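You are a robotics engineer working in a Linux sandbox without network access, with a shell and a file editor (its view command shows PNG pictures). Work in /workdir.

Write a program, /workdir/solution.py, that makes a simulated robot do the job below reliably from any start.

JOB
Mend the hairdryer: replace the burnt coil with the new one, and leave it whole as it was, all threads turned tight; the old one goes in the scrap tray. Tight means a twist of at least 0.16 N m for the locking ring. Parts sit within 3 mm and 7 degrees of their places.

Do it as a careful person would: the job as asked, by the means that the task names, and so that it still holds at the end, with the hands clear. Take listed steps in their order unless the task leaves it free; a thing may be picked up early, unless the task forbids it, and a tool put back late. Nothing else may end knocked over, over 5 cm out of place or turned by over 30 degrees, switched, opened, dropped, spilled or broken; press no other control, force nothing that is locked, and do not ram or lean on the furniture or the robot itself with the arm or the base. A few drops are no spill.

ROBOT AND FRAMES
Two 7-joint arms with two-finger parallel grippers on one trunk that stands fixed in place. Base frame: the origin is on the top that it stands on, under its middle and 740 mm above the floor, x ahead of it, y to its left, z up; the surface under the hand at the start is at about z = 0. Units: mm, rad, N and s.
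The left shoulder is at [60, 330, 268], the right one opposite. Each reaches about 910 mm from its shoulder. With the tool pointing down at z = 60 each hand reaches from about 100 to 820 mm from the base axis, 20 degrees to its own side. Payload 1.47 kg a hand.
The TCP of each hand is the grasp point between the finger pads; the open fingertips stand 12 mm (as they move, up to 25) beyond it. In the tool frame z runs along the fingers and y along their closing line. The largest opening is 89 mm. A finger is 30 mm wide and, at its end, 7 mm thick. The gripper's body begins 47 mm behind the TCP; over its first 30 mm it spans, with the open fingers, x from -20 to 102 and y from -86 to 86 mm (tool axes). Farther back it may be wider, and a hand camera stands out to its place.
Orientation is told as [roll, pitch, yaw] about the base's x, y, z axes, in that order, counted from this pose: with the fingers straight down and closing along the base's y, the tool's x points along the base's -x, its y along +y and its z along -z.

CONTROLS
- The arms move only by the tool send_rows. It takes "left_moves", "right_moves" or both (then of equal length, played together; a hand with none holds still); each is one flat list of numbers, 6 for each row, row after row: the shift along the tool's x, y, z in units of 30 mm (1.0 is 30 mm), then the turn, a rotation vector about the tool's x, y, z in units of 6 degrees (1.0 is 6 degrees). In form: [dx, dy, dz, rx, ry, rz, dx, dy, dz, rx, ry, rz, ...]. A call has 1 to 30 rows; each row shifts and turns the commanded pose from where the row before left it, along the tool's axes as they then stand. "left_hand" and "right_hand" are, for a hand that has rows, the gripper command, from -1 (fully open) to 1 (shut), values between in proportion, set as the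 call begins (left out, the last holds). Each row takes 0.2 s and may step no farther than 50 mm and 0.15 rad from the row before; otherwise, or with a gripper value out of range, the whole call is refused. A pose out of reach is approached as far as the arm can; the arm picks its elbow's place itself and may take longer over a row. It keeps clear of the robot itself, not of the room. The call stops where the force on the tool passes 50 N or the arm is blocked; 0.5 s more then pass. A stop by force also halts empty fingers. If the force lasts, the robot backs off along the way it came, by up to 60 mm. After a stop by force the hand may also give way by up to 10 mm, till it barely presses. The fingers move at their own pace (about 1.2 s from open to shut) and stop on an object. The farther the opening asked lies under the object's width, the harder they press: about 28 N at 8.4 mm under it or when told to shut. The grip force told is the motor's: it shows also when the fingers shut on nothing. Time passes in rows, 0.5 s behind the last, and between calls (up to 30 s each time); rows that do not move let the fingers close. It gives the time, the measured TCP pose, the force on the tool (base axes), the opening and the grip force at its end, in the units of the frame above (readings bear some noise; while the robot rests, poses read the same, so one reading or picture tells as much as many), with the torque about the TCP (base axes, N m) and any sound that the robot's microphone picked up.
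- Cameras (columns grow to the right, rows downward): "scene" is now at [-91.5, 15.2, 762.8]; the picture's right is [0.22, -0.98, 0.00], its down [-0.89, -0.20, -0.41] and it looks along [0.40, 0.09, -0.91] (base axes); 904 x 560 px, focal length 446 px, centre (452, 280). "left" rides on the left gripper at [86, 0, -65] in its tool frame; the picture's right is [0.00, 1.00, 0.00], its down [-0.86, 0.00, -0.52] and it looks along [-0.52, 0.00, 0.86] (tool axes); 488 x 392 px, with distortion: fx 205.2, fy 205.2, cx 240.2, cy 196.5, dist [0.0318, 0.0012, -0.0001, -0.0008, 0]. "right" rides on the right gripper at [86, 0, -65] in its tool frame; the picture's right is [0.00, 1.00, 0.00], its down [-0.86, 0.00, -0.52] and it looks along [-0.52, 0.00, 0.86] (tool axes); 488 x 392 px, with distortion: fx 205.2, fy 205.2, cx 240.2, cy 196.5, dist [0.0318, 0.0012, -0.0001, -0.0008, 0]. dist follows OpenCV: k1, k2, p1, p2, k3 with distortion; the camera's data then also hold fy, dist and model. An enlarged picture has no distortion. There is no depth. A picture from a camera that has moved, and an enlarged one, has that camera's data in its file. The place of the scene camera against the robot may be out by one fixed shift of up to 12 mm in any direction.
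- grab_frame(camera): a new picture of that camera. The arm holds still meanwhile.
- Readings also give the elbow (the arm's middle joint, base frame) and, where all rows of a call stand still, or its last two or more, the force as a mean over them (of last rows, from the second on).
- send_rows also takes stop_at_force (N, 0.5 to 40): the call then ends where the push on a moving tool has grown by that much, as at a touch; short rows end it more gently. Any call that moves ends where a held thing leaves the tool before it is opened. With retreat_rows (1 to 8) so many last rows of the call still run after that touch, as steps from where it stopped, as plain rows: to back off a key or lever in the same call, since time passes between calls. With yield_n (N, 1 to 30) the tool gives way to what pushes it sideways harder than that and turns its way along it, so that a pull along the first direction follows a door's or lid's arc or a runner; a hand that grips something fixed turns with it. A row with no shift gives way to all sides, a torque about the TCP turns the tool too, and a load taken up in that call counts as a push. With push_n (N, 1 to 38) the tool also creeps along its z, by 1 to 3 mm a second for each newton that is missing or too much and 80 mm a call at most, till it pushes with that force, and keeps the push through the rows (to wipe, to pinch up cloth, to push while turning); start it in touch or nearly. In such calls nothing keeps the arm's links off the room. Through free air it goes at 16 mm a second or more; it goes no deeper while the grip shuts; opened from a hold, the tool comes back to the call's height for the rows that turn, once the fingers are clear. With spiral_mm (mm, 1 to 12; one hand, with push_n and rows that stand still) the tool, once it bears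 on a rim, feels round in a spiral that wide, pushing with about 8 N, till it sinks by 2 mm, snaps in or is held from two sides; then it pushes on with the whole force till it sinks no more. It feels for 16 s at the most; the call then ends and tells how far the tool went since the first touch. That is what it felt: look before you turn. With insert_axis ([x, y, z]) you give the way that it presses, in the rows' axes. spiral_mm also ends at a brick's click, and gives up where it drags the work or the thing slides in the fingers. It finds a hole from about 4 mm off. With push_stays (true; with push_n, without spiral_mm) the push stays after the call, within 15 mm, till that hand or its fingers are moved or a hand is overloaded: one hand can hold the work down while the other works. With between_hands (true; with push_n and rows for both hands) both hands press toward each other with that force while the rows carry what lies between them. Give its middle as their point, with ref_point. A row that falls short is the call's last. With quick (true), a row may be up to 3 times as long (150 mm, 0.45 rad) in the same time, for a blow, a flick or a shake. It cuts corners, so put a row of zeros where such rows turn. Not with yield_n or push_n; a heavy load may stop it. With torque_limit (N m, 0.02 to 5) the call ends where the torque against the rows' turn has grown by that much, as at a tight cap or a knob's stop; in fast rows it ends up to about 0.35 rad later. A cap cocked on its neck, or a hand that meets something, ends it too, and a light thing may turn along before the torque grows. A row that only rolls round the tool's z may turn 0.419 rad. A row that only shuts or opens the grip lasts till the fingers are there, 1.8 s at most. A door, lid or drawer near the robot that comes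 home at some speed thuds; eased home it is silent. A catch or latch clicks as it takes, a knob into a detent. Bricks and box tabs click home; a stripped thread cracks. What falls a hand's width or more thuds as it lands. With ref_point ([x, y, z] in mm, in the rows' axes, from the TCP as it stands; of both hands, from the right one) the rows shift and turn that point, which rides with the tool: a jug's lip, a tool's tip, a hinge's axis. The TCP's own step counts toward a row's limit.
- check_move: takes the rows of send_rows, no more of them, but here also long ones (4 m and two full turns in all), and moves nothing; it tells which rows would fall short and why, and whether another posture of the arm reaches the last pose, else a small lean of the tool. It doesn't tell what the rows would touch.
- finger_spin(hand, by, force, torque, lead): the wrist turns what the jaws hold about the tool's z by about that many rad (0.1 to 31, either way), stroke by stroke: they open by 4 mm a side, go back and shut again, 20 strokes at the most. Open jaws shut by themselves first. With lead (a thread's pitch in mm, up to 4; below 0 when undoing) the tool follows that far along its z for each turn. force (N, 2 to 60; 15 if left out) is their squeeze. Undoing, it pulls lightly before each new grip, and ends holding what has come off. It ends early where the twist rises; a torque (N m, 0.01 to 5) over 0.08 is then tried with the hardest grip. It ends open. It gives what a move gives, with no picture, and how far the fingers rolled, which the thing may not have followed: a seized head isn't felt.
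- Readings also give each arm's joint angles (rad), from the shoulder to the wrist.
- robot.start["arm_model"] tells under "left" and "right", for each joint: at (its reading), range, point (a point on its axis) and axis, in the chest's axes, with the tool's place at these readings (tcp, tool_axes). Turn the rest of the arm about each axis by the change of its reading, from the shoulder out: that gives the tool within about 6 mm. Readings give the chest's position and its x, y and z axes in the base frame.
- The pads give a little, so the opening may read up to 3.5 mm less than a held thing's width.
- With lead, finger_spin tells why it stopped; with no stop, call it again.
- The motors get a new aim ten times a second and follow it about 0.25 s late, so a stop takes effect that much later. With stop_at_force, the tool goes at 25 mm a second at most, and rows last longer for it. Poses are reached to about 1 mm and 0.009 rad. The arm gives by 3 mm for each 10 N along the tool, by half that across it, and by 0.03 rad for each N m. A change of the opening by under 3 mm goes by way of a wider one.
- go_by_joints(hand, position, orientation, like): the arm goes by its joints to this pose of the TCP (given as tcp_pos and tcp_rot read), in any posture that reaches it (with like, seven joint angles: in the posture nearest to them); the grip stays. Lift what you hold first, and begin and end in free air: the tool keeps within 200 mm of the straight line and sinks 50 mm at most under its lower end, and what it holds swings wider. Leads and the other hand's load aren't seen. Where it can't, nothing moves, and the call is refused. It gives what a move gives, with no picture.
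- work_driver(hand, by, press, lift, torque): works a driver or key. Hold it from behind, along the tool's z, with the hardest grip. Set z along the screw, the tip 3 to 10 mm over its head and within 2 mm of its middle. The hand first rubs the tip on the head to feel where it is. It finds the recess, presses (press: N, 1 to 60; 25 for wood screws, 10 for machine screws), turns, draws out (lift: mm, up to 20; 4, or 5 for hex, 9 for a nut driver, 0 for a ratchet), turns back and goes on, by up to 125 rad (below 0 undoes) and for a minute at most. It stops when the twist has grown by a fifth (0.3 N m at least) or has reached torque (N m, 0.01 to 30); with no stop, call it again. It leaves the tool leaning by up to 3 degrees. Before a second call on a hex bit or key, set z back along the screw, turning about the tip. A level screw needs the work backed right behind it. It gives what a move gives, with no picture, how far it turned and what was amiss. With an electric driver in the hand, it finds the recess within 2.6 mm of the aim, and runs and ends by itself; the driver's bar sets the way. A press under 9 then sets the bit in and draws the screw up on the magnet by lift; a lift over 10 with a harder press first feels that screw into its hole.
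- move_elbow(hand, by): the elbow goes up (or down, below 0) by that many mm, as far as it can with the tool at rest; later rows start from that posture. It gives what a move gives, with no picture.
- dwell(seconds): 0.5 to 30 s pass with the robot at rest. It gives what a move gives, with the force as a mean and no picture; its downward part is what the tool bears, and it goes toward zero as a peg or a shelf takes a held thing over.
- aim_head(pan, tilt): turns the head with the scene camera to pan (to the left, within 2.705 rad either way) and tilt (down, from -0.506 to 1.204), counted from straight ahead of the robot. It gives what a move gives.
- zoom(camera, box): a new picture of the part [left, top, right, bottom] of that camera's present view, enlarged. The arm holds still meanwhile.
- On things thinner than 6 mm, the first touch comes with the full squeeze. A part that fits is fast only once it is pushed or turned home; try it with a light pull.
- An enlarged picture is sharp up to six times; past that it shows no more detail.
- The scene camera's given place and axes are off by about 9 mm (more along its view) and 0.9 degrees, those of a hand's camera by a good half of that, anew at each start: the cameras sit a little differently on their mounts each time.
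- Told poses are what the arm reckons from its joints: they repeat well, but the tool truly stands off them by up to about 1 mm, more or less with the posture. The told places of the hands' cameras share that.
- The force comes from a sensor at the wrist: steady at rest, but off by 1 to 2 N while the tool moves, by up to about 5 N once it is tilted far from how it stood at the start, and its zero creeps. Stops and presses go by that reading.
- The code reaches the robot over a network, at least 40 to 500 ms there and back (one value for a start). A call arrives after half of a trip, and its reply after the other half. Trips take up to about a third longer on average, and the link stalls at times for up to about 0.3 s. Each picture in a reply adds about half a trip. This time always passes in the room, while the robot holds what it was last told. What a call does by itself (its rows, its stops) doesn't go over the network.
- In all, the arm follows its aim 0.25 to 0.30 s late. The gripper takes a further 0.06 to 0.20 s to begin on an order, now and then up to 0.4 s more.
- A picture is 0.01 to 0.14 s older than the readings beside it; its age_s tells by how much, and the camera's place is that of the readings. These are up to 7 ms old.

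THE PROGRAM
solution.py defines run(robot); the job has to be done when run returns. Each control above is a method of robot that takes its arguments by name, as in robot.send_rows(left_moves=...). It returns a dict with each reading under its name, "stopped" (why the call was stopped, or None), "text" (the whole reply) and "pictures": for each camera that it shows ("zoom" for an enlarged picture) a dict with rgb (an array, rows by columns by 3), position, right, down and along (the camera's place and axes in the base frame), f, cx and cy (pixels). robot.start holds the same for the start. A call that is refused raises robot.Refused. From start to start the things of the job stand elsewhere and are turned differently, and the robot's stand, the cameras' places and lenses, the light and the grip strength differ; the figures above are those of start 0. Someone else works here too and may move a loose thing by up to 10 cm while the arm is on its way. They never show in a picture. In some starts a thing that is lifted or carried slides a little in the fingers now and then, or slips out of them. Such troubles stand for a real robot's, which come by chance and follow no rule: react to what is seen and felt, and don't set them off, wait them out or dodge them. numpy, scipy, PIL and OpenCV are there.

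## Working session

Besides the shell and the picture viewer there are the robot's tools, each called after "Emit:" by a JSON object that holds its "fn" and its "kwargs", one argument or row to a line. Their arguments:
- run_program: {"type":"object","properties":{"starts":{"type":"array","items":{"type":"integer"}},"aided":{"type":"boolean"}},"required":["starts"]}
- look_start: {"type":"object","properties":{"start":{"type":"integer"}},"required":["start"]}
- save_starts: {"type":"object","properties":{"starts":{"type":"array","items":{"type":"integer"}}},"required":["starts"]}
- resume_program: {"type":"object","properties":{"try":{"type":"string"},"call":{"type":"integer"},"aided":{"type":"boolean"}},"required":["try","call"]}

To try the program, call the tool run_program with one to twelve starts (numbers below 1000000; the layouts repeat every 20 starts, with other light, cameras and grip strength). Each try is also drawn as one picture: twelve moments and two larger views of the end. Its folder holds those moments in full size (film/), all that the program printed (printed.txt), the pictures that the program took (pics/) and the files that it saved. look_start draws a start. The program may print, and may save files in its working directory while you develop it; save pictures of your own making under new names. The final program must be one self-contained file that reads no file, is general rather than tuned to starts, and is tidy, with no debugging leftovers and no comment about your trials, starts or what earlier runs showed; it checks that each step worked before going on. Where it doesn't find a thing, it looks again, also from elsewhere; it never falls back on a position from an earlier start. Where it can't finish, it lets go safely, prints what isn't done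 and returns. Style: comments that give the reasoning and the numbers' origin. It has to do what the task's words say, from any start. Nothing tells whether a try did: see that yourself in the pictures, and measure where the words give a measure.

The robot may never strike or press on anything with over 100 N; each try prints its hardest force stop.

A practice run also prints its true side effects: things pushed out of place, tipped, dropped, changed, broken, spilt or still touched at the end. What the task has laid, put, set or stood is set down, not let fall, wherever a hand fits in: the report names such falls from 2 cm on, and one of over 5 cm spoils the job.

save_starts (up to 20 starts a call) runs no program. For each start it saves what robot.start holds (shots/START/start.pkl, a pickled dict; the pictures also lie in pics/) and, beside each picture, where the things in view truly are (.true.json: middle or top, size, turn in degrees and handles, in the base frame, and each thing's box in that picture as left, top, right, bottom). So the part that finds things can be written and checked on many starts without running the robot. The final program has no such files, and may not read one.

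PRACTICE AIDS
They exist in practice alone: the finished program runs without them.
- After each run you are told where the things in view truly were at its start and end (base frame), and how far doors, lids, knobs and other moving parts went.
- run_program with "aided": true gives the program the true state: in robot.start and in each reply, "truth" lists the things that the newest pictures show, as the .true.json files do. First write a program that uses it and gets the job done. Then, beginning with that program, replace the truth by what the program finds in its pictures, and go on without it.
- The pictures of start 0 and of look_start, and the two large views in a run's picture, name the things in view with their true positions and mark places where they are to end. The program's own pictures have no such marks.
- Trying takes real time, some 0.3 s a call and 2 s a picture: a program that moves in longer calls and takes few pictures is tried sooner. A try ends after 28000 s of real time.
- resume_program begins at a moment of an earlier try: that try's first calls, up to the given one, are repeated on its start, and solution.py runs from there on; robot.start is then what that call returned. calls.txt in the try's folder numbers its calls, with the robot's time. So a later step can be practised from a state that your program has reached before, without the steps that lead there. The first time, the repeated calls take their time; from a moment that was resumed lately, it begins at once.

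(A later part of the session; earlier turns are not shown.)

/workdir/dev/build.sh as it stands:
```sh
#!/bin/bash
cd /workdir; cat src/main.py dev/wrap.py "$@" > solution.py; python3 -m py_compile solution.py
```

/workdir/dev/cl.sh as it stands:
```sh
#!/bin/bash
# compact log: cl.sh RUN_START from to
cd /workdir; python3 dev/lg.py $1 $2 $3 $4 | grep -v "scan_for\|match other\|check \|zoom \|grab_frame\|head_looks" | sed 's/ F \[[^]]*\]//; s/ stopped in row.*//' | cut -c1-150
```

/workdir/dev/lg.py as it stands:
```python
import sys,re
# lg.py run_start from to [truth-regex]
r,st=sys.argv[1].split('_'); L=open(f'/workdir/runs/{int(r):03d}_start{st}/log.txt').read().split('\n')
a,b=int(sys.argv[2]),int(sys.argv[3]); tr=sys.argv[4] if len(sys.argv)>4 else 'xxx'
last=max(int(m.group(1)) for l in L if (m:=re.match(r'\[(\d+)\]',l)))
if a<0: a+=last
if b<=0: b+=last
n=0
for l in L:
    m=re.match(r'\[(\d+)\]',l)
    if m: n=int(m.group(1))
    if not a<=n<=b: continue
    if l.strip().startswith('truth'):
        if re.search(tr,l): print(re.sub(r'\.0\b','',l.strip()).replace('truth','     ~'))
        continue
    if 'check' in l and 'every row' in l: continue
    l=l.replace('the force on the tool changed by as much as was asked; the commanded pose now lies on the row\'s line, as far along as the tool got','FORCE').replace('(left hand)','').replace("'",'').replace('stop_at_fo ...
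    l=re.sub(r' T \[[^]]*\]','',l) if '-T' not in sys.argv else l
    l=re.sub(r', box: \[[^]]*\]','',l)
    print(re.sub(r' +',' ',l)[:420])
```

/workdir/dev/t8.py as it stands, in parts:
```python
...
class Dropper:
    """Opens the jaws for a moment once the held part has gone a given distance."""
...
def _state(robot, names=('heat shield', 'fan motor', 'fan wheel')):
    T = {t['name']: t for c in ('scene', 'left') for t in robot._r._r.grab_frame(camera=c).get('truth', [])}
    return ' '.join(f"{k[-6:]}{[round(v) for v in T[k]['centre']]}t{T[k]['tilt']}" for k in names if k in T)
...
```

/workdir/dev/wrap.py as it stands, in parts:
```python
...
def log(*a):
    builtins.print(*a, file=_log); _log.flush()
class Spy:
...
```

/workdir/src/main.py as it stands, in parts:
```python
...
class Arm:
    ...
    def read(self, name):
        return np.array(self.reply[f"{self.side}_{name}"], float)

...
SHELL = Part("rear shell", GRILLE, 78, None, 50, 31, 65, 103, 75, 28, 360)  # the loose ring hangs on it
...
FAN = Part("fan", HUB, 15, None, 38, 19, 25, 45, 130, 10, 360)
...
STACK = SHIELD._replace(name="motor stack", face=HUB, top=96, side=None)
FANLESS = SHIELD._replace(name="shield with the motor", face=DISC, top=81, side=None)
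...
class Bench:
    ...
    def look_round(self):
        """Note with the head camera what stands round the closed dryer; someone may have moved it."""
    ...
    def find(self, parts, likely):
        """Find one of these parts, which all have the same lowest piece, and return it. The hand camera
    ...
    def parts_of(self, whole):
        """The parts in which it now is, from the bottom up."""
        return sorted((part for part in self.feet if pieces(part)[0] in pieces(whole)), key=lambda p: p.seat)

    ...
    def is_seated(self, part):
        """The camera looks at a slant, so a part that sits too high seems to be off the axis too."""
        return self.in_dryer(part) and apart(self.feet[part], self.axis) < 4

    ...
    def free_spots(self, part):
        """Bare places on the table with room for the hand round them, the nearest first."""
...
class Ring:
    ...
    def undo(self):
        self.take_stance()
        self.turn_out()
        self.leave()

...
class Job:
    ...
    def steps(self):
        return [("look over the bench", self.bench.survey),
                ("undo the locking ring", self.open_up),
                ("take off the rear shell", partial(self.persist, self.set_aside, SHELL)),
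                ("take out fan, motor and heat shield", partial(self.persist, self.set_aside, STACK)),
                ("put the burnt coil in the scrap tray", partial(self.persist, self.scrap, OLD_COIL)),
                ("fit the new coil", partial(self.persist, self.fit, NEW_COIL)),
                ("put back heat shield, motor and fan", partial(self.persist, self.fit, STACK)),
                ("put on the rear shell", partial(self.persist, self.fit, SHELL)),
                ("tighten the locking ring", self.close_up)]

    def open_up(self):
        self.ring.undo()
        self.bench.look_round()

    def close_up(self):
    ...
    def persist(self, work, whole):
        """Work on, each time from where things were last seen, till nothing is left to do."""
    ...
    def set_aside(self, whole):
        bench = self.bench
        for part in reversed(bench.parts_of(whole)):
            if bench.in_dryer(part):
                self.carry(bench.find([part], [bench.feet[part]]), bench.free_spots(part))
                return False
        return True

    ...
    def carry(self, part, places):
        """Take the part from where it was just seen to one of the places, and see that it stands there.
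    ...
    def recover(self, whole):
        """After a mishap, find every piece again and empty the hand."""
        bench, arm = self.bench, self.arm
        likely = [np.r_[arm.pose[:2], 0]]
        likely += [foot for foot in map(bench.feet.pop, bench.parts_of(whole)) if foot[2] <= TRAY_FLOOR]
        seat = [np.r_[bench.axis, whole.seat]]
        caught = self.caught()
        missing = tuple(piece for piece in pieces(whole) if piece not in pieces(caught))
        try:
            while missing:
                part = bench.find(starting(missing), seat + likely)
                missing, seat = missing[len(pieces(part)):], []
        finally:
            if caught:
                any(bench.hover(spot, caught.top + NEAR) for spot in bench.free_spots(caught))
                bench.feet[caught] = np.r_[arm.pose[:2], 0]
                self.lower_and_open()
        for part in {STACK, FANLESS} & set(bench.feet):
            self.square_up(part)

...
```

Emit:
{"fn": "resume_program", "kwargs": {
  "try": "039_start64",
  "call": 211,
  "aided": true
}}

```text
start 64: the program ran to its end; ended at 725 s after 268 calls; force stops 0; side effects: none; picture: runs/044_start64/film.png
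truly, at the start (base frame, mm): coil middle [247.0, 193.0, 27.0], turned 3.0 degrees; rear shell middle [350.0, 173.0, 114.0], turned -135.0 degrees; locking ring middle [350.0, 173.0, 74.0], turned -135.0 degrees; scrap top [153.0, -96.0, 4.0], turned -144.0 degrees; leaflet middle [529.0, 16.0, 133.0], turned -150.0 degrees; jam pot middle [385.0, 477.0, 18.0], turned -149.0 degrees; scrap tray middle [153.0, -96.0, 15.0], turned -144.0 degrees
truly, at the end (base frame, mm): coil middle [350.0, 173.0, 72.0], turned 43.0 degrees; heat shield middle [350.0, 173.0, 76.0], turned 153.0 degrees; fan motor middle [350.0, 173.0, 123.0], turned 76.0 degrees; fan wheel middle [350.0, 173.0, 137.0], turned -138.0 degrees; rear shell middle [350.0, 173.0, 114.0], turned -130.0 degrees; locking ring middle [350.0, 173.0, 74.0], turned -120.0 degrees; burnt coil middle [153.0, -100.0, 31.0], turned -132.0 degrees; scrap top [153.0, -96.0, 4.0], turned -144.0 degrees; jam pot middle [385.0, 477.0, 18.0], turned -149.0 degrees
The locking ring took a twist of 0.59 N m.
```

```bash
cd /workdir && bash dev/cl.sh 44_64 1 150 | grep "match\|TEST\|PRINT\|STOP" | head -70
cat > dev/t11.py <<'EOF'


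# ---- test: where does the shell end up when it falls on its way back?
ROUNDS = 1
def _test(robot):
    job = robot.job = Job(robot); bench, arm = job.bench, job.arm
    for name, step in job.steps()[:2]: step()
    rng = np.random.default_rng(int(robot.start['pictures']['scene']['rgb'].sum()) % 9973)
    names = ('rear shell', 'locking ring', 'heat shield', 'fan motor', 'fan wheel')
    recover = job.recover
    def told(whole):
        log('TEST   fell', _state(robot, names)); recover(whole)
        log('TEST   found', [(p.name, bench.feet[p].round().tolist(), p in bench.toppled) for p in bench.parts_of(whole)], _state(robot, names))
    job.recover = told
    if not SEARCH:
        def quick(parts, likely, find=bench.find):
            bench.head_looks = lambda: iter(()); globals()['round_about'] = lambda *a: []
            return find(parts, likely)
        bench.find = quick
    for k in range(6):
        work = job.set_aside if k % 2 == 0 else job.fit
        robot.left = rng.uniform(30, 330); robot.wide = 4
        log('TEST', k, work.__name__, robot.left)
        t = arm.reply['clock']
        try: job.persist(work, SHELL)
        finally: log('TEST   ->', round(arm.reply['clock'] - t), 's', _state(robot, names))
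SEARCH = False
EOF
bash dev/build.sh dev/t8.py dev/t11.py
```

```text
 match DISC 0.27 [341.31 174.98 130. ] 0
 match MOUTH 0.16 [357.81 167.56 104. ] 0
 match DISC 0.51 [285.19 91.28 81. ] 0
 match MOUTH 0.47 [332.75 179.08 55. ] 0
 match SHIELD_SIDE 0.92 [333.59 282.11 19.5 ] 93
 match SHIELD_SIDE 0.93 [332.24 281.36 19.5 ] 93
 match SHIELD_SIDE 0.93 [332.21 281.19 19.5 ] 93
 match MOUTH 0.33 [372.21 276.67 55. ] 0
 match DISC 0.73 [242.36 78.75 30. ] 0
 match MOTOR_SIDE 0.79 [260.26 192.65 19.5 ] 282
 match MOTOR_SIDE 0.82 [258.57 192.03 19.5 ] 279
 match MOTOR_SIDE 0.82 [258.29 191.95 19.5 ] 279
 match DISC 0.37 [249.51 212.32 30. ] 0
TEST found [(heat shield, [332.0, 281.0, 0.0], True), (motor, [258.0, 192.0, 0.0], True), (fan, [487.0, 370.0, 0.0], False)]
 match MOUTH 0.35 [347.92 165.69 55. ] 0
 match SHIELD_SIDE 0.93 [332.11 281.06 19.5 ] 93
 match MOUTH 0.33 [372.05 276.51 55. ] 0
 match MOUTH 0.88 [304.2 338.75 55. ] 0
 match MOUTH 0.88 [304.16 338.89 55. ] 0
 match MOUTH 0.95 [303.66 338.92 55. ] 0
[85] fit/put/lower n=27 {saf: 4} t=405.3 [350.4 172.8 101.9] [ 0.1 0.1 -147.6] gap 40.8 23.6 STOP
 match MOUTH 0.72 [350.12 172.62 104. ] 0
 match DISC 0.47 [350.69 166.38 30. ] 0
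 match MOTOR_SIDE 0.84 [258.33 192.02 19.5 ] 279
 match DISC 0.36 [249.42 212.38 30. ] 0
[105] fit/put/lower n=11 {saf: 4} t=428.4 [302.8 346.4 31. ] [-0.1 0. 64.2] gap 40.1 22.2 STOP
 match DISC 0.48 [298.79 332.15 30. ] 0
 match MOTOR_SIDE 0.87 [298.89 335.96 19.5 ] 243
 match MOTOR_SIDE 0.84 [300.21 335.76 19.5 ] 249
 match DISC 0.36 [293.05 333.07 30. ] 0
[129] fit/put/lower n=12 {saf: 4} t=458.9 [303. 346.8 28.7] [ -0.1 -35.2 68.8] gap 40.3 22.3 STOP
 match DISC 0.95 [303.48 347.89 30. ] 0
 match DISC 0.82 [303.34 347.64 30. ] 0
 match DISC 0.82 [303.73 349.06 30. ] 0
[150] fit/put/lower n=11 {saf: 4} t=482.5 [350.3 173.2 133.2] [ 0. 0.2 -140.6] gap 23.5 22.9 STOP
```

Emit:
{"fn": "run_program", "kwargs": {
  "starts": [2,3,4,6,7,8,9,11,12,15,16,18],
  "aided": true
}}

```text
start 2: the program ran to its end; ended at 892 s after 481 calls; force stops 1, the hardest at 50 N; side effects: none; picture: runs/045_start2/film.png
truly, at the start (base frame, mm): coil middle [221.0, 133.0, 27.0], turned -88.0 degrees; rear shell middle [421.0, 244.0, 114.0], turned -135.0 degrees; locking ring middle [421.0, 244.0, 74.0], turned -135.0 degrees; scrap top [305.0, 16.0, 4.0], turned 150.0 degrees; leaflet middle [511.0, -63.0, 133.0], turned -132.0 degrees; scrap tray middle [305.0, 16.0, 15.0], turned 150.0 degrees; jam pot middle [456.0, 548.0, 18.0], turned -149.0 degrees
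truly, at the end (base frame, mm): coil middle [221.0, 133.0, 27.0], turned -88.0 degrees; rear shell middle [421.0, 244.0, 114.0], turned -143.0 degrees; locking ring middle [421.0, 244.0, 83.0], turned -55.0 degrees; scrap top [305.0, 16.0, 4.0], turned 150.0 degrees; scrap tray middle [305.0, 16.0, 15.0], turned 150.0 degrees; leaflet middle [511.0, -63.0, 133.0], turned -132.0 degrees; jam pot middle [456.0, 548.0, 18.0], turned -149.0 degrees
Once more: the rear shell slipped from the fingers.
Once more: the rear shell slipped from the fingers.
Once more: the rear shell caught on its way up.
Once more: the rear shell slipped from the fingers.
Once more: the rear shell caught on its way up.
 row 2 (left hand): the force on the tool passed its limit at 50 N (the readings are from after the stop); the commanded pose is now the measured one

start 3: the program ran to its end; ended at 197 s after 116 calls; force stops 0; side effects: none; picture: runs/045_start3/film.png
truly, at the start (base frame, mm): coil middle [278.0, 34.0, 27.0], turned 180.0 degrees; rear shell middle [385.0, 209.0, 114.0], turned -135.0 degrees; locking ring middle [385.0, 209.0, 74.0], turned -135.0 degrees; scrap top [166.0, -110.0, 4.0], turned -135.0 degrees; jam pot middle [421.0, 513.0, 18.0], turned -149.0 degrees; leaflet middle [588.0, -21.0, 133.0], turned -148.0 degrees; scrap tray middle [166.0, -110.0, 15.0], turned -135.0 degrees
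truly, at the end (base frame, mm): coil middle [278.0, 34.0, 27.0], turned 180.0 degrees; heat shield middle [385.0, 209.0, 77.0], turned -136.0 degrees; fan motor middle [385.0, 209.0, 123.0], turned -135.0 degrees; fan wheel middle [385.0, 209.0, 138.0], turned -135.0 degrees; rear shell middle [505.0, 315.0, 27.0], turned -25.0 degrees; locking ring middle [488.0, 281.0, 30.0], turned -28.0 degrees; scrap top [166.0, -110.0, 4.0], turned -135.0 degrees; jam pot middle [421.0, 513.0, 18.0], turned -149.0 degrees; leaflet middle [588.0, -21.0, 133.0], turned -148.0 degrees
Once more: the rear shell slipped from the fingers.
line 755, in find
    raise Trouble(f"the {parts[-1].name} is not to be seen anywhere")
<run_path>.Trouble: the rear shell is not to be seen anywhere

start 4: the program ran to its end; ended at 4303 s after 2354 calls; force stops 0; side effects: none; picture: runs/045_start4/film.png
truly, at the start (base frame, mm): coil middle [247.0, 193.0, 27.0], turned 3.0 degrees; rear shell middle [350.0, 173.0, 114.0], turned -135.0 degrees; locking ring middle [350.0, 173.0, 74.0], turned -135.0 degrees; scrap top [153.0, -96.0, 4.0], turned -144.0 degrees; leaflet middle [529.0, 16.0, 133.0], turned -150.0 degrees; jam pot middle [385.0, 477.0, 18.0], turned -148.0 degrees; scrap tray middle [153.0, -96.0, 15.0], turned -144.0 degrees
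truly, at the end (base frame, mm): coil middle [247.0, 193.0, 27.0], turned 3.0 degrees; rear shell middle [351.0, 173.0, 114.0], turned -133.0 degrees; locking ring middle [350.0, 173.0, 83.0], turned -131.0 degrees; scrap top [153.0, -96.0, 4.0], turned -144.0 degrees; leaflet middle [529.0, 16.0, 133.0], turned -150.0 degrees; jam pot middle [385.0, 477.0, 18.0], turned -148.0 degrees; scrap tray middle [153.0, -96.0, 15.0], turned -144.0 degrees
Once more: the rear shell slipped from the fingers.
Once more: the rear shell caught on its way up.
Once more: the rear shell caught on its way up.
Once more: the rear shell caught on its way up.
Once more: the rear shell caught on its way up.
Once more: the rear shell caught on its way up.
Once more: the rear shell caught on its way up.
Once more: the rear shell slipped from the fingers.
Once more: the rear shell caught on its way up.
Once more: the rear shell caught on its way up.
Once more: the rear shell caught on its way up.
Once more: the rear shell caught on its way up.
Once more: the rear shell caught on its way up.
Once more: the rear shell caught on its way up.
Once more: the rear shell caught on its way up.
Once more: the rear shell caught on its way up.
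Once more: the rear shell caught on its way up.
Once more: the rear shell caught on its way up.
Once more: the rear shell caught on its way up.
Once more: the rear shell caught on its way up.
Once more: the rear shell caught on its way up.
Once more: the rear shell caught on its way up.
Once more: the rear shell caught on its way up.
Once more: the rear shell caught on its way up.
9, in persist
    raise Trouble(f"the {whole.name} cannot be brought to its place")
<run_path>.Trouble: the rear shell cannot be brought to its place

start 6: the program ran to its end; ended at 796 s after 425 calls; force stops 0; side effects: none; picture: runs/045_start6/film.png
truly, at the start (base frame, mm): coil middle [187.0, 110.0, 27.0], turned 132.0 degrees; rear shell middle [421.0, 244.0, 114.0], turned -135.0 degrees; locking ring middle [421.0, 244.0, 74.0], turned -135.0 degrees; scrap top [202.0, -74.0, 4.0], turned -135.0 degrees; leaflet middle [552.0, -12.0, 133.0], turned -137.0 degrees; jam pot middle [456.0, 548.0, 18.0], turned -149.0 degrees; scrap tray middle [202.0, -74.0, 15.0], turned -135.0 degrees
truly, at the end (base frame, mm): coil middle [187.0, 110.0, 27.0], turned 132.0 degrees; heat shield middle [421.0, 243.0, 77.0], turned -135.0 degrees; fan motor middle [421.0, 243.0, 123.0], turned -135.0 degrees; fan wheel middle [420.0, 243.0, 138.0], turned -136.0 degrees; rear shell middle [487.0, 329.0, 39.0], turned 63.0 degrees; locking ring middle [488.0, 330.0, 9.0], turned 71.0 degrees; scrap top [202.0, -74.0, 4.0], turned -135.0 degrees; jam pot middle [456.0, 548.0, 18.0], turned -149.0 degrees; leaflet middle [552.0, -12.0, 133.0], turned -137.0 degrees
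Once more: the rear shell slipped from the fingers.
Once more: the rear shell caught on its way up.
Once more: the rear shell caught on its way up.
Once more: the rear shell slipped from the fingers.
line 755, in find
    raise Trouble(f"the {parts[-1].name} is not to be seen anywhere")
<run_path>.Trouble: the rear shell is not to be seen anywhere

start 7: the program ran to its end; ended at 902 s after 425 calls; force stops 0; side effects: none; picture: runs/045_start7/film.png
truly, at the start (base frame, mm): coil middle [263.0, 186.0, 27.0], turned -51.0 degrees; rear shell middle [385.0, 209.0, 114.0], turned -135.0 degrees; locking ring middle [385.0, 209.0, 74.0], turned -135.0 degrees; scrap top [166.0, -110.0, 4.0], turned -135.0 degrees; leaflet middle [476.0, -91.0, 133.0], turned -132.0 degrees; jam pot middle [421.0, 513.0, 18.0], turned -149.0 degrees
truly, at the end (base frame, mm): coil middle [263.0, 186.0, 27.0], turned -51.0 degrees; heat shield middle [386.0, 209.0, 77.0], turned -133.0 degrees; fan motor middle [385.0, 209.0, 123.0], turned -133.0 degrees; fan wheel middle [385.0, 209.0, 138.0], turned -133.0 degrees; rear shell middle [507.0, 346.0, 28.0], turned 130.0 degrees; locking ring middle [491.0, 321.0, 30.0], turned 146.0 degrees; scrap top [166.0, -110.0, 4.0], turned -135.0 degrees; jam pot middle [421.0, 513.0, 18.0], turned -149.0 degrees; leaflet middle [476.0, -91.0, 133.0], turned -132.0 degrees
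Once more: the rear shell slipped from the fingers.
Once more: the rear shell caught on its way up.
Once more: the rear shell caught on its way up.
Once more: the rear shell slipped from the fingers.
line 755, in find
    raise Trouble(f"the {parts[-1].name} is not to be seen anywhere")
<run_path>.Trouble: the rear shell is not to be seen anywhere

start 8: the program ran to its end; ended at 238 s after 122 calls; force stops 0; side effects: none; picture: runs/045_start8/film.png
truly, at the start (base frame, mm): coil middle [200.0, 126.0, 27.0], turned -122.0 degrees; rear shell middle [421.0, 244.0, 114.0], turned -135.0 degrees; locking ring middle [421.0, 244.0, 74.0], turned -135.0 degrees; scrap top [202.0, -74.0, 4.0], turned -135.0 degrees; leaflet middle [510.0, -51.0, 133.0], turned -144.0 degrees; jam pot middle [456.0, 548.0, 18.0], turned -149.0 degrees; scrap tray middle [202.0, -74.0, 15.0], turned -135.0 degrees
truly, at the end (base frame, mm): coil middle [200.0, 126.0, 27.0], turned -122.0 degrees; heat shield middle [421.0, 244.0, 77.0], turned -135.0 degrees; fan motor middle [420.0, 243.0, 123.0], turned -135.0 degrees; fan wheel middle [420.0, 243.0, 138.0], turned -131.0 degrees; rear shell middle [481.0, 324.0, 39.0], turned 56.0 degrees; locking ring middle [482.0, 324.0, 9.0], turned -38.0 degrees; scrap top [202.0, -74.0, 4.0], turned -135.0 degrees; jam pot middle [456.0, 548.0, 18.0], turned -149.0 degrees; leaflet middle [510.0, -51.0, 133.0], turned -144.0 degrees
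Once more: the rear shell slipped from the fingers.
line 755, in find
    raise Trouble(f"the {parts[-1].name} is not to be seen anywhere")
<run_path>.Trouble: the rear shell is not to be seen anywhere

start 9: the program ran to its end; ended at 2151 s after 1202 calls; force stops 0; side effects: none; picture: runs/045_start9/film.png
truly, at the start (base frame, mm): coil middle [375.0, -10.0, 27.0], turned 11.0 degrees; rear shell middle [350.0, 173.0, 114.0], turned -135.0 degrees; locking ring middle [350.0, 173.0, 74.0], turned -135.0 degrees; scrap top [131.0, -145.0, 4.0], turned -135.0 degrees; leaflet middle [510.0, -178.0, 133.0], turned -135.0 degrees; scrap tray middle [131.0, -145.0, 15.0], turned -135.0 degrees; jam pot middle [385.0, 477.0, 18.0], turned -149.0 degrees
truly, at the end (base frame, mm): coil middle [375.0, -10.0, 27.0], turned 11.0 degrees; heat shield middle [351.0, 173.0, 77.0], turned -135.0 degrees; fan motor middle [351.0, 173.0, 123.0], turned -135.0 degrees; fan wheel middle [350.0, 172.0, 138.0], turned -139.0 degrees; rear shell middle [426.0, 271.0, 39.0], turned 62.0 degrees; locking ring middle [426.0, 271.0, 9.0], turned -30.0 degrees; scrap top [131.0, -145.0, 4.0], turned -135.0 degrees; jam pot middle [385.0, 477.0, 18.0], turned -149.0 degrees
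Once more: the rear shell slipped from the fingers.
Once more: the rear shell caught on its way up.
Once more: the rear shell caught on its way up.
Once more: the rear shell slipped from the fingers.
Once more: the rear shell caught on its way up.
Once more: the rear shell caught on its way up.
Once more: the rear shell caught on its way up.
Once more: the rear shell slipped from the fingers.
Once more: the rear shell caught on its way up.
Once more: the rear shell slipped from the fingers.
Once more: the rear shell caught on its way up.
Once more: the rear shell slipped from the fingers.
line 755, in find
    raise Trouble(f"the {parts[-1].name} is not to be seen anywhere")
<run_path>.Trouble: the rear shell is not to be seen anywhere

start 11: the program ran to its end; ended at 3413 s after 1801 calls; force stops 1, the hardest at 50 N; side effects: none; picture: runs/045_start11/film.png
truly, at the start (base frame, mm): coil middle [356.0, 107.0, 27.0], turned -141.0 degrees; rear shell middle [350.0, 244.0, 114.0], turned -135.0 degrees; locking ring middle [350.0, 244.0, 74.0], turned -135.0 degrees; scrap top [218.0, 7.0, 4.0], turned 152.0 degrees; leaflet middle [599.0, 62.0, 133.0], turned -130.0 degrees; scrap tray middle [218.0, 7.0, 15.0], turned 152.0 degrees; jam pot middle [385.0, 548.0, 18.0], turned -149.0 degrees
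truly, at the end (base frame, mm): coil middle [356.0, 107.0, 27.0], turned -141.0 degrees; rear shell middle [351.0, 244.0, 114.0], turned -121.0 degrees; locking ring middle [350.0, 244.0, 83.0], turned -113.0 degrees; scrap top [218.0, 7.0, 4.0], turned 152.0 degrees; scrap tray middle [218.0, 7.0, 15.0], turned 152.0 degrees; leaflet middle [599.0, 62.0, 133.0], turned -130.0 degrees; jam pot middle [385.0, 548.0, 18.0], turned -149.0 degrees
Once more: the rear shell slipped from the fingers.
Once more: the rear shell caught on its way up.
Once more: the rear shell slipped from the fingers.
Once more: the rear shell caught on its way up.
Once more: the rear shell caught on its way up.
Once more: the rear shell slipped from the fingers.
Once more: the rear shell caught on its way up.
Once more: the rear shell caught on its way up.
Once more: the rear shell caught on its way up.
Once more: the rear shell caught on its way up.
Once more: the rear shell caught on its way up.
Once more: the rear shell caught on its way up.
Once more: the rear shell caught on its way up.
Once more: the rear shell caught on its way up.
Once more: the rear shell caught on its way up.
Once more: the rear shell caught on its way up.
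Once more: the rear shell caught on its way up.
Once more: the rear shell caught on its way up.
 row 2 (left hand): the force on the tool passed its limit at 50 N (the readings are from after the stop); the commanded pose is now the measured one

start 12: the program ran to its end; ended at 245 s after 157 calls; force stops 0; side effects: none; picture: runs/045_start12/film.png
truly, at the start (base frame, mm): coil middle [85.0, 58.0, 27.0], turned 129.0 degrees; rear shell middle [315.0, 209.0, 114.0], turned -135.0 degrees; locking ring middle [315.0, 209.0, 74.0], turned -135.0 degrees; scrap top [95.0, -110.0, 4.0], turned -135.0 degrees; leaflet middle [523.0, -37.0, 133.0], turned -148.0 degrees; jam pot middle [350.0, 513.0, 18.0], turned -149.0 degrees
truly, at the end (base frame, mm): coil middle [85.0, 58.0, 27.0], turned 129.0 degrees; heat shield middle [315.0, 208.0, 77.0], turned -135.0 degrees; fan motor middle [315.0, 208.0, 123.0], turned -135.0 degrees; fan wheel middle [315.0, 209.0, 138.0], turned -133.0 degrees; rear shell middle [447.0, 242.0, 29.0], turned -11.0 degrees; locking ring middle [451.0, 254.0, 30.0], turned -15.0 degrees; scrap top [95.0, -110.0, 4.0], turned -135.0 degrees; jam pot middle [350.0, 513.0, 18.0], turned -149.0 degrees; leaflet middle [523.0, -37.0, 133.0], turned -148.0 degrees
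Once more: the rear shell slipped from the fingers.
Once more: the rear shell slipped from the fingers.
line 755, in find
    raise Trouble(f"the {parts[-1].name} is not to be seen anywhere")
<run_path>.Trouble: the rear shell is not to be seen anywhere

start 15: the program ran to its end; ended at 329 s after 166 calls; force stops 0; side effects: none; picture: runs/045_start15/film.png
truly, at the start (base frame, mm): coil middle [212.0, 197.0, 27.0], turned 174.0 degrees; rear shell middle [279.0, 102.0, 114.0], turned -135.0 degrees; locking ring middle [279.0, 102.0, 74.0], turned -135.0 degrees; scrap top [101.0, -111.0, 4.0], turned 135.0 degrees; leaflet middle [512.0, -43.0, 133.0], turned -118.0 degrees; jam pot middle [315.0, 407.0, 18.0], turned -149.0 degrees
truly, at the end (base frame, mm): coil middle [212.0, 197.0, 27.0], turned 174.0 degrees; heat shield middle [279.0, 102.0, 77.0], turned -135.0 degrees; fan motor middle [279.0, 102.0, 123.0], turned -135.0 degrees; fan wheel middle [280.0, 102.0, 138.0], turned -138.0 degrees; rear shell middle [406.0, 257.0, 28.0], turned 155.0 degrees; locking ring middle [395.0, 242.0, 30.0], turned -38.0 degrees; scrap top [101.0, -111.0, 4.0], turned 135.0 degrees; leaflet middle [512.0, -43.0, 133.0], turned -118.0 degrees; jam pot middle [315.0, 407.0, 18.0], turned -149.0 degrees; scrap tray middle [101.0, -111.0, 15.0], turned 135.0 degrees
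Once more: the rear shell slipped from the fingers.
Once more: the rear shell slipped from the fingers.
line 755, in find
    raise Trouble(f"the {parts[-1].name} is not to be seen anywhere")
<run_path>.Trouble: the rear shell is not to be seen anywhere

start 16: the program ran to its end; ended at 201 s after 116 calls; force stops 0; side effects: none; picture: runs/045_start16/film.png
truly, at the start (base frame, mm): coil middle [230.0, 141.0, 27.0], turned -175.0 degrees; rear shell middle [421.0, 244.0, 114.0], turned -135.0 degrees; locking ring middle [421.0, 244.0, 74.0], turned -135.0 degrees; scrap top [202.0, -74.0, 4.0], turned -135.0 degrees; leaflet middle [528.0, -5.0, 133.0], turned -136.0 degrees; jam pot middle [456.0, 548.0, 18.0], turned -149.0 degrees; scrap tray middle [202.0, -74.0, 15.0], turned -135.0 degrees
truly, at the end (base frame, mm): coil middle [230.0, 141.0, 27.0], turned -175.0 degrees; heat shield middle [421.0, 244.0, 77.0], turned -135.0 degrees; fan motor middle [421.0, 244.0, 123.0], turned -135.0 degrees; fan wheel middle [421.0, 244.0, 138.0], turned -130.0 degrees; rear shell middle [520.0, 390.0, 40.0], turned 76.0 degrees; locking ring middle [506.0, 377.0, 9.0], turned 76.0 degrees; scrap top [202.0, -74.0, 4.0], turned -135.0 degrees; jam pot middle [456.0, 548.0, 18.0], turned -149.0 degrees; leaflet middle [528.0, -5.0, 133.0], turned -136.0 degrees
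Once more: the rear shell slipped from the fingers.
line 755, in find
    raise Trouble(f"the {parts[-1].name} is not to be seen anywhere")
<run_path>.Trouble: the rear shell is not to be seen anywhere

start 18: the program ran to its end; ended at 1355 s after 647 calls; force stops 0; side effects: none; picture: runs/045_start18/film.png
truly, at the start (base frame, mm): coil middle [364.0, 24.0, 27.0], turned -15.0 degrees; rear shell middle [350.0, 173.0, 114.0], turned -135.0 degrees; locking ring middle [350.0, 173.0, 74.0], turned -135.0 degrees; scrap top [131.0, -145.0, 4.0], turned -135.0 degrees; leaflet middle [640.0, 7.0, 133.0], turned -141.0 degrees; scrap tray middle [131.0, -145.0, 15.0], turned -135.0 degrees; jam pot middle [385.0, 477.0, 18.0], turned -149.0 degrees
truly, at the end (base frame, mm): coil middle [364.0, 24.0, 27.0], turned -15.0 degrees; heat shield middle [351.0, 173.0, 77.0], turned -133.0 degrees; fan motor middle [350.0, 172.0, 123.0], turned -134.0 degrees; fan wheel middle [350.0, 172.0, 138.0], turned -91.0 degrees; rear shell middle [408.0, 233.0, 33.0], turned -3.0 degrees; locking ring middle [394.0, 219.0, 39.0], turned -51.0 degrees; scrap top [131.0, -145.0, 4.0], turned -135.0 degrees; jam pot middle [385.0, 477.0, 18.0], turned -149.0 degrees; leaflet middle [640.0, 7.0, 133.0], turned -141.0 degrees
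Once more: the rear shell slipped from the fingers.
Once more: the rear shell caught on its way up.
Once more: the rear shell slipped from the fingers.
Once more: the rear shell caught on its way up.
Once more: the rear shell caught on its way up.
Once more: the rear shell slipped from the fingers.
line 755, in find
    raise Trouble(f"the {parts[-1].name} is not to be seen anywhere")
<run_path>.Trouble: the rear shell is not to be seen anywhere
```

```bash
cd /workdir && for s in 2 3 4 6 7 8 9 11 12 15 16 18; do echo "== $s"; grep -h -A3 "^TEST drop" runs/045_start$s/log.txt | grep "TEST drop" | cut -c22-60 | tr '\n' ';'; echo; grep -h "TEST   fell" runs/045_start$s/log.txt | tail -1 | cut -c12-100; done; bash dev/cl.sh 45_4 100 150 "shell|ring" | head -70
```

```text
== 2
at [460. 319. 197.] wide 4;at [421. 244. 224.] wide 4;at [421. 245. 267.] wide 4;
ST   fell', _state(robot, names)); recover(whole)
== 3
at [421. 276. 232.] wide 4;
ST   fell', _state(robot, names)); recover(whole)
== 4
at [350. 173. 248.] wide 4;at [390. 248. 217.] wide 4;
  shell[350, 173, 114]t0 g ring[350, 173, 83]t0
== 6
at [420. 244. 228.] wide 4;at [430. 257. 267.] wide 4;
ST   fell', _state(robot, names)); recover(whole)
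== 7
at [385. 209. 243.] wide 4;at [434. 269. 217.] wide 4;
ST   fell', _state(robot, names)); recover(whole)
== 8
at [428. 256. 267.] wide 4;
ST   fell', _state(robot, names)); recover(whole)
== 9
at [350. 173. 248.] wide 4;at [409. 257. 107.] wide 4;at [350. 173. 245.] wide 4;at [351. 173. 228.] wide 4;at [372. 198. 267.] wide 4;
ST   fell', _state(robot, names)); recover(whole)
== 11
at [352. 244. 179.] wide 4;at [351. 243. 242.] wide 4;at [390. 315. 197.] wide 4;
ST   fell', _state(robot, names)); recover(whole)
== 12
at [362. 302. 137.] wide 4;at [334. 237. 267.] wide 4;
ST   fell', _state(robot, names)); recover(whole)
== 15
at [333. 175. 197.] wide 4;at [303. 126. 267.] wide 4;
ST   fell', _state(robot, names)); recover(whole)
== 16
at [438. 271. 267.] wide 4;
ST   fell', _state(robot, names)); recover(whole)
== 18
at [349. 173. 199.] wide 4;at [350. 174. 267.] wide 4;at [379. 206. 267.] wide 4;
ST   fell', _state(robot, names)); recover(whole)
[100] take/set_gap/send_rows n=1 {g: 0.12} t=171.5 [350.3 173.2 139.8] [ 0. -0.1 151.5] gap 48.3 23.3 
[101] set_aside/take/send_rows n=22 {saf: 12} t=176.5 [349.7 173.4 247.6] [ 0. -0.1 151.5] gap 48.3 22.7 
TEST drop rear shell at [350. 173. 248.] wide 4
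[102] set_aside/take/send_rows n=1 {g: -0.18} t=177.8 [349.7 173.3 247.6] [ 0. -0.1 152. ] gap 52.8 0.0 heard: thud
[103] set_aside/take/send_rows n=1 {g: 0.12} t=179.0 [349.7 173.3 247.6] [ 0. -0.1 152. ] gap 38.7 0.1 
TEST gap 38.7
PRINT Once more: the rear shell slipped from the fingers.
TEST fell shell[350, 173, 114]t0 g ring[350, 173, 83]t0
[105] hover/go/send_rows n=2 t=180.3 [349.9 172.8 198.2] [ 0. 0. 151.5] gap 38.7 0.1 
     ~ rear shell [350, 173, 114] [54, 54, 78] yaw -130 tilt 0 [75, 153]
     ~ locking ring [350, 173, 83] [62, 62, 17] yaw -125 tilt 0 [74, 91]
 match GRILLE 0.84 [350.38 173.68 153. ] 0
[107] square_up/set_gap/send_rows n=1 {g: -0.46} t=181.9 [350. 172.9 198.6] [ 0. 0.1 151.5] gap 64.8 0.0 
[109] approach/go/send_rows n=7 t=184.0 [350.3 172.8 191.5] [ -0.2 0.1 106.5] gap 64.8 0.0 
[111] recover/square_up/send_rows n=30 {saf: 5} t=190.7 [350.3 172.6 106.5] [ -0.2 0.1 106.6] gap 64.8 0.0 STOP
[112] square_up/set_gap/send_rows n=1 {g: 0.26} t=192.0 [350. 172.9 106.8] [ -0.2 0.1 106.6] gap 61.1 27.9 
[113] square_up/set_gap/send_rows n=1 {g: -0.46} t=193.0 [350. 173. 106.7] [ -0.2 0.1 106.6] gap 65.3 0.1 
[115] approach/go/send_rows n=16 t=196.9 [349.5 173.8 191.1] [ -0.1 -0.1 -163.5] gap 65.3 0.1 
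[117] recover/square_up/send_rows n=30 {saf: 5} t=203.6 [350.2 172.7 106.7] [ -0.1 0. -163.5] gap 65.3 0.2 STOP
[118] square_up/set_gap/send_rows n=1 {g: 0.26} t=204.8 [350.2 173. 106.8] [ -0.1 -0.1 -163.5] gap 61.1 27.7 
[119] square_up/set_gap/send_rows n=1 {g: -0.46} t=206.4 [350.2 173. 106.8] [ -0.1 0. -163.5] gap 65.3 0.1 
[121] approach/go/send_rows n=12 t=209.6 [349.3 173.1 191.2] [ 0.2 0.1 136.2] gap 65.3 0.1 
[123] recover/square_up/send_rows n=30 {saf: 5} t=216.2 [350.1 173.2 106.8] [ 0.1 0.1 136.3] gap 65.3 0.0 STOP
[124] square_up/set_gap/send_rows n=1 {g: 0.26} t=217.5 [350. 173.2 107. ] [ 0.1 0.1 136.3] gap 60.8 28.2 
[125] square_up/set_gap/send_rows n=1 {g: -0.46} t=219.1 [350. 173.3 106.9] [ 0.1 0.1 136.8] gap 64.8 0.1 
[127] approach/go/send_rows n=17 t=223.4 [349.6 172.1 191.3] [ 0. 0. -133.3] gap 64.8 0.0 
[129] recover/square_up/send_rows n=30 {saf: 5} t=230.1 [350. 172.8 106.5] [ 0. 0. -133.4] gap 64.8 0.0 STOP
[130] square_up/set_gap/send_rows n=1 {g: 0.26} t=231.5 [350. 172.8 106.7] [ 0.1 0. -133.4] gap 60.8 27.7 
[131] square_up/set_gap/send_rows n=1 {g: -0.46} t=232.5 [350. 172.8 106.6] [ 0.1 0. -133.4] gap 65.3 0.1 
[133] approach/go/send_rows n=25 t=238.2 [349.6 172.8 191.4] [-0.2 -0.1 76.8] gap 65.3 0.1 
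[135] recover/square_up/send_rows n=30 {saf: 5} t=245.0 [349.6 173.1 106.7] [-0.1 -0.1 76.4] gap 65.3 0.0 STOP
[136] square_up/set_gap/send_rows n=1 {g: 0.26} t=246.4 [350.1 172.8 107.2] [ 0.2 0.2 76.4] gap 61.6 27.8 
[137] square_up/set_gap/send_rows n=1 {g: -0.46} t=247.4 [349.5 173.2 106.7] [ 0.2 0.2 76.4] gap 64.3 0.0 
[139] approach/go/send_rows n=17 t=251.6 [350.4 172.9 191.3] [ 0.2 -0.4 166.7] gap 64.3 0.0 
[141] recover/square_up/send_rows n=30 {saf: 5} t=258.2 [349.7 172.7 106.6] [ 0. 0.1 166.6] gap 64.3 0.1 STOP
[142] square_up/set_gap/send_rows n=1 {g: 0.26} t=259.5 [350. 173. 107.] [ -0.1 0.1 166.7] gap 61.6 28.1 
[143] square_up/set_gap/send_rows n=1 {g: -0.46} t=260.5 [349.9 172.9 106.8] [ -0.1 0.1 166.7] gap 64.3 0.0 
[145] approach/go/send_rows n=13 t=263.8 [350.9 172.5 191.3] [ 0.2 -0.1 106.4] gap 64.3 0.1 
[147] recover/square_up/send_rows n=30 {saf: 5} t=270.6 [350.1 172.8 106.7] [ 0.1 0. 106.5] gap 64.3 0.0 STOP
[148] square_up/set_gap/send_rows n=1 {g: 0.26} t=272.0 [350.3 172.7 107. ] [ 0. 0. 106.4] gap 61.1 28.0 
[149] square_up/set_gap/send_rows n=1 {g: -0.46} t=273.0 [350.2 172.8 106.8] [ 0.1 0. 106.4] gap 65.3 0.1 
```

```bash
cd /workdir && sed -i 's/for part in {STACK, FANLESS} & set(bench.feet):/for part in {STACK, FANLESS} \& set(bench.parts_of(whole)):/' src/main.py && grep -n "STACK, FANLESS} &" src/main.py; grep -h -B14 -m2 "caught on its way" runs/045_start4/log.txt | grep -v "check \|truth coil\|truth [hf]" | sed 's/ T \[[^]]*\]//' | cut -c1-220 | head -40; for s in 2 11; do grep -h -B3 "limit at 50" runs/045_start$s/log.txt | grep "^\[" | cut -c1-250 | head -4; done; echo; grep -h -B9 -m1 "caught on its way" runs/039_start64/log.txt | sed 's/ T \[[^]]*\]//' | cut -c1-220
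```

```text
1329:        for part in {STACK, FANLESS} & set(bench.parts_of(whole)):
[187] zoom line_up/look_for/zoom {'camera': 'left', 'box': [160, 158, 324, 290]}
        truth rear shell [351.0, 173.0, 114.0] [54.0, 54.0, 78.0] yaw -130.0 tilt 0 [75.0, 153.0]
        truth locking ring [350.0, 173.0, 83.0] [62.0, 62.0, 17.0] yaw -125.0 tilt 0 [74.0, 91.0]
        truth scrap tray [153.0, -96.0, 15.0] [130.0, 110.0, 30.0] yaw -144.0 tilt 0 [0.0, 30.0]
       match GRILLE 0.82 [350.86 172.85 153.  ] 0
[188] set_aside/take/send_rows n=1  t=345.3 [350.9 173.1 190.8] [ -0.2   0.  151.8] F [0.2, 0.1, 0.1] gap 73.6 0.1  
[189] set_aside/take/send_rows n=11 {'stop_at_force': 5} t=348.1 [350.8 172.2 139.5] [ -0.2  -0.1 151.3] F [0.3, 0.0, -0.1] gap 73.6 0.0  
[190] take/set_gap/send_rows n=1 {'left_hand': 0.12} t=349.5 [350.9 172.2 139.6] [ -0.2  -0.1 151.3] F [0.1, 0.4, 0.3] gap 49.3 27.3  
[191] set_aside/take/send_rows n=22 {'stop_at_force': 12} t=351.0 [350.4 173.4 148.5] [ -0.2  -0.1 151.3] F [0.2, 0.0, -0.7] gap 48.8 26.9 STOP stopped in row 4 (left hand): the force on the tool changed by as much as wa
[192] take/lower_and_open/send_rows n=30 {'stop_at_force': 4} t=352.7 [350.9 172.7 139.7] [  0.1   0.2 151.8] F [-0.1, 0.3, 0.7] gap 48.8 26.5 STOP stopped in row 6 (left hand): the force on the tool changed by as much a
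[193] lower_and_open/set_gap/send_rows n=1 {'left_hand': -0.64} t=354.2 [350.9 172.7 139.7] [  0.1   0.2 151.8] F [0.2, -0.1, 0.0] gap 73.3 0.1  
[194] take/lower_and_open/send_rows n=5  t=355.8 [351.  173.4 209.3] [  0.1   0.3 151.8] F [0.5, -0.2, -0.3] gap 72.8 0.0  
PRINT Once more: the rear shell caught on its way up.
--
[278] zoom line_up/look_for/zoom {'camera': 'left', 'box': [159, 159, 322, 290]}
        truth rear shell [351.0, 173.0, 114.0] [54.0, 54.0, 78.0] yaw -130.0 tilt 0 [75.0, 153.0]
        truth locking ring [350.0, 173.0, 83.0] [62.0, 62.0, 17.0] yaw -127.0 tilt 0 [74.0, 91.0]
        truth scrap tray [153.0, -96.0, 15.0] [130.0, 110.0, 30.0] yaw -144.0 tilt 0 [0.0, 30.0]
       match GRILLE 0.86 [350.78 173.06 153.  ] 0
[279] set_aside/take/send_rows n=1  t=521.7 [350.3 173.9 191.4] [  0.1  -0.3 151.9] F [0.0, -0.2, 0.0] gap 73.6 0.1  
[280] set_aside/take/send_rows n=11 {'stop_at_force': 5} t=524.5 [351.2 172.9 140. ] [  0.1  -0.3 151.9] F [0.0, -0.3, 0.1] gap 73.6 0.1  
[281] take/set_gap/send_rows n=1 {'left_hand': 0.12} t=526.0 [350.9 173.  139.5] [ -0.2   0.1 151.9] F [-0.2, -0.3, 0.4] gap 48.8 26.4  
[282] set_aside/take/send_rows n=22 {'stop_at_force': 12} t=527.5 [349.6 173.4 148.7] [ -0.2   0.1 151.9] F [0.2, -0.1, -0.5] gap 48.8 26.0 STOP stopped in row 4 (left hand): the force on the tool changed by as much as w
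[283] take/lower_and_open/send_rows n=30 {'stop_at_force': 4} t=529.1 [350.8 173.2 140. ] [  0.1   0.4 151.4] F [-0.1, -0.3, 0.2] gap 48.8 26.1 STOP stopped in row 5 (left hand): the force on the tool changed by as much 
[284] lower_and_open/set_gap/send_rows n=1 {'left_hand': -0.64} t=530.5 [350.7 173.2 140. ] [  0.1   0.4 151.4] F [0.1, -0.3, 0.1] gap 72.8 0.1  
[285] take/lower_and_open/send_rows n=5  t=532.1 [350.5 173.4 209.6] [  0.1   0.5 151.4] F [0.1, -0.2, -0.1] gap 72.8 0.1  
PRINT Once more: the rear shell caught on its way up.
[454] square_up/set_gap/send_rows n=1 {'left_hand': 0.26} t=889.1 [420.7 243.9 106.9] [-0.2  0.1 91.9] F [1.6, -0.1, 1.0] T [0.03, 0.04, 0.0] gap 60.8 27.7  
[455] square_up/set_gap/send_rows n=1 {'left_hand': -0.46} t=890.4 [420.3 243.9 106.5] [-0.1  0.1 91.9] F [0.0, -0.5, 0.3] T [0.07, -0.01, 0.0] gap 64.8 0.0  
[456] check approach/go/can_follow every row is in reach
[457] approach/go/send_rows n=16  t=891.5 [419.5 244.3 109.7] [ 0.   0.  91.9] F [-0.3, -0.3, 0.3] T [0.05, -0.05, 0.0] gap 64.8 0.1 STOP stopped in row 2 (left hand): the force on the tool passed its limit at 50 N (the readings are from after the st
[1718] square_up/set_gap/send_rows n=1 {'left_hand': 0.26} t=3409.7 [350.7 243.4 106.9] [   0.     0.3 -121.8] F [1.7, -1.4, 2.3] T [0.05, -0.08, 0.0] gap 60.8 28.2  
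[1719] square_up/set_gap/send_rows n=1 {'left_hand': -0.46} t=3411.2 [350.1 243.6 106.5] [   0.     0.3 -121.8] F [-0.2, -0.4, 2.0] T [0.06, -0.02, 0.01] gap 64.8 0.1  
[1720] check approach/go/can_follow every row is in reach
[1721] approach/go/send_rows n=24  t=3412.4 [349.4 243.5 108.6] [  -0.1    0.2 -121.8] F [-0.1, -0.6, 1.5] T [0.09, -0.01, 0.01] gap 64.8 0.1 STOP stopped in row 2 (left hand): the force on the tool passed its limit at 50 N (the readings are from aft

[97] zoom line_up/look_for/zoom {'camera': 'left', 'box': [172, 152, 334, 282]}
       match grille_shade 0.86 [349.85 172.95 153.  ] 0
[98] set_aside/take n=1  t=168.6 [349.3 172.8 190.7] [  0.   -0.2 151.5] F [-0.4, -0.1, -0.2] gap 73.7 0.1  
[99] set_aside/take n=11 {'stop_at_force': 5} t=171.4 [349.1 172.8 139.4] [  0.   -0.2 151.5] F [-0.2, -0.3, -0.2] gap 73.7 0.1  
[100] set_aside/take/set_gap n=1 {'left_hand': 0.12} t=172.7 [350.  173.2 139.6] [ -0.3   0.2 151.5] F [-0.3, -0.3, 0.0] gap 48.5 22.0  
[101] set_aside/take n=22 {'stop_at_force': 12} t=175.0 [349.7 173.5 168.8] [ -0.3   0.2 151.5] F [-0.1, 0.0, -0.6] gap 48.5 22.0 STOP stopped in row 9 (left hand): the force on the tool changed by as much as was asked; 
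[102] set_aside/take/lower_and_open n=30 {'stop_at_force': 4} t=176.5 [350.4 173.2 159.9] [  0.4   0.1 151.5] F [-0.5, -0.2, 0.7] gap 48.5 22.0 STOP stopped in row 5 (left hand): the force on the tool changed by as much 
[103] take/lower_and_open/set_gap n=1 {'left_hand': -0.63} t=177.7 [350.4 173.3 159.9] [  0.4   0.1 151.5] F [-0.2, -0.1, -0.1] gap 72.7 0.0  
[104] set_aside/take/lower_and_open n=5  t=179.3 [349.9 173.3 229.8] [ -0.3   0.2 151.5] F [-0.1, -0.4, -0.2] gap 72.7 0.1  
PRINT Once more: the rear shell caught on its way up.
```

```bash
cd /workdir && cat > /tmp/ed.py <<'EOF'
exec(open('dev/ed.py').read())
rep('''                ("undo the locking ring", self.open_up),
                ("take off the rear shell", partial(self.persist, self.set_aside, SHELL)),
''','''                ("undo the locking ring and take off the rear shell", partial(self.persist, self.open_up, SHELL)),
''')
rep('''    def open_up(self):
        self.ring.undo()
        self.bench.look_round()
''','''    def open_up(self, shell):
        """The ring comes first each time: if the shell has fallen back, it may have caught the thread again."""
        if self.bench.is_seated(shell):
            self.ring.undo()
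            self.bench.look_round()
        return self.set_aside(shell)
''')
save()
EOF
python3 /tmp/ed.py; awk 'length>115{print FILENAME": "FNR}' src/main.py; cat dev/t1.py
```

```text
# ---- test: topple the new coil on purpose, then let the program stand it up
def _test(robot):
    job = Job(robot); bench, arm = job.bench, job.arm
    bench.survey()
    rng = np.random.default_rng(int(robot.start['pictures']['scene']['rgb'].sum()) % 9973)
    for k in range(4):
        def grab(part, likely):
            if not bench.find(part, likely): return job.carry(part, False, [])
            job.take(part, *job.line_up(part)); return True
        job.persist(NEW_COIL, grab)
        for _ in range(200):
            spot = np.r_[bench.axis + rng.uniform(90, 260) * heading(rng.uniform(0, 360)), 0]
            pose = np.r_[spot[:2], 85, bearing(spot[:2] - SHOULDER) + 180 + rng.uniform(-150, 150), -52]
            if apart(spot, SHOULDER) > 180 and bench.is_vacant(spot, NEW_COIL, 70) and bench.table.is_bare(spot, 40) and room([pose], hand_balls(57), bench.obstacles()) > 15 and bench.go(pose): break
        arm.move(at_height(pose, 50), step=3, stop_at_force=4)
        arm.set_gap(60); arm.move(np.r_[pose[:2], 120, pose[3], 0])
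        log('TEST dropped at', pose.round())
        def attempt(part, likely):
            if bench.find(part, likely): return True
            log('TEST lies', bench.feet[part], bench.facing[part])
            job.carry(part, False, []); log('TEST hold', bench.hold)
        likely = job.recover(NEW_COIL); bench.feet[NEW_COIL] = likely[-1]
        job.persist(NEW_COIL, attempt)
        log('TEST stands', bench.feet[NEW_COIL])
def run(robot):
    try: _test(Spy(robot))
    except Exception:
        log(traceback.format_exc()); builtins.print(traceback.format_exc()[-300:])
```

```bash
cd /workdir && cat > dev/t12.py <<'EOF'


# ---- test: fan off first, then shield and motor fall on their way
def _test(robot):
    job = robot.job = Job(robot); bench, arm = job.bench, job.arm
    for name, step in job.steps()[:2]: step()
    rng = np.random.default_rng(int(robot.start['pictures']['scene']['rgb'].sum()) % 9973 + SEED)
    recover = job.recover
    def told(whole):
        log('TEST   fell', _state(robot)); recover(whole)
        log('TEST   found', [(p.name, bench.feet[p].round().tolist(), p in bench.toppled) for p in bench.parts_of(whole)], _state(robot))
    job.recover = told
    for k in range(ROUNDS):
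        for p in bench.parts_of(STACK): del bench.feet[p]
        bench.feet[FANLESS], bench.feet[FAN] = np.r_[bench.axis, 49], np.r_[bench.axis, 130]
        job.carry(bench.find([FAN], [bench.feet[FAN]]), bench.free_spots(FAN))
        t = arm.reply['clock']
        try:
            early = rng.random() < 0.5
            robot.wide = 4
            robot.left = rng.uniform(50, 260) if early else None
            log('TEST', k, 'out', robot.left); job.persist(job.set_aside, STACK)
            robot.left = None if early else rng.uniform(25, 220)
            log('TEST', k, 'in', robot.left); job.persist(job.fit, STACK)
        finally: log('TEST   ->', round(arm.reply['clock'] - t), 's', _state(robot))
ROUNDS, SEED = 2, 0
def print(*a): log('PRINT', *a)
def run(robot):
    try: _test(Dropper(Spy(robot)))
    except Exception as e:
        log(traceback.format_exc()); log('TEST FAILED', e)
EOF
bash dev/build.sh dev/t8.py dev/t12.py
```

```text
(no output)
```

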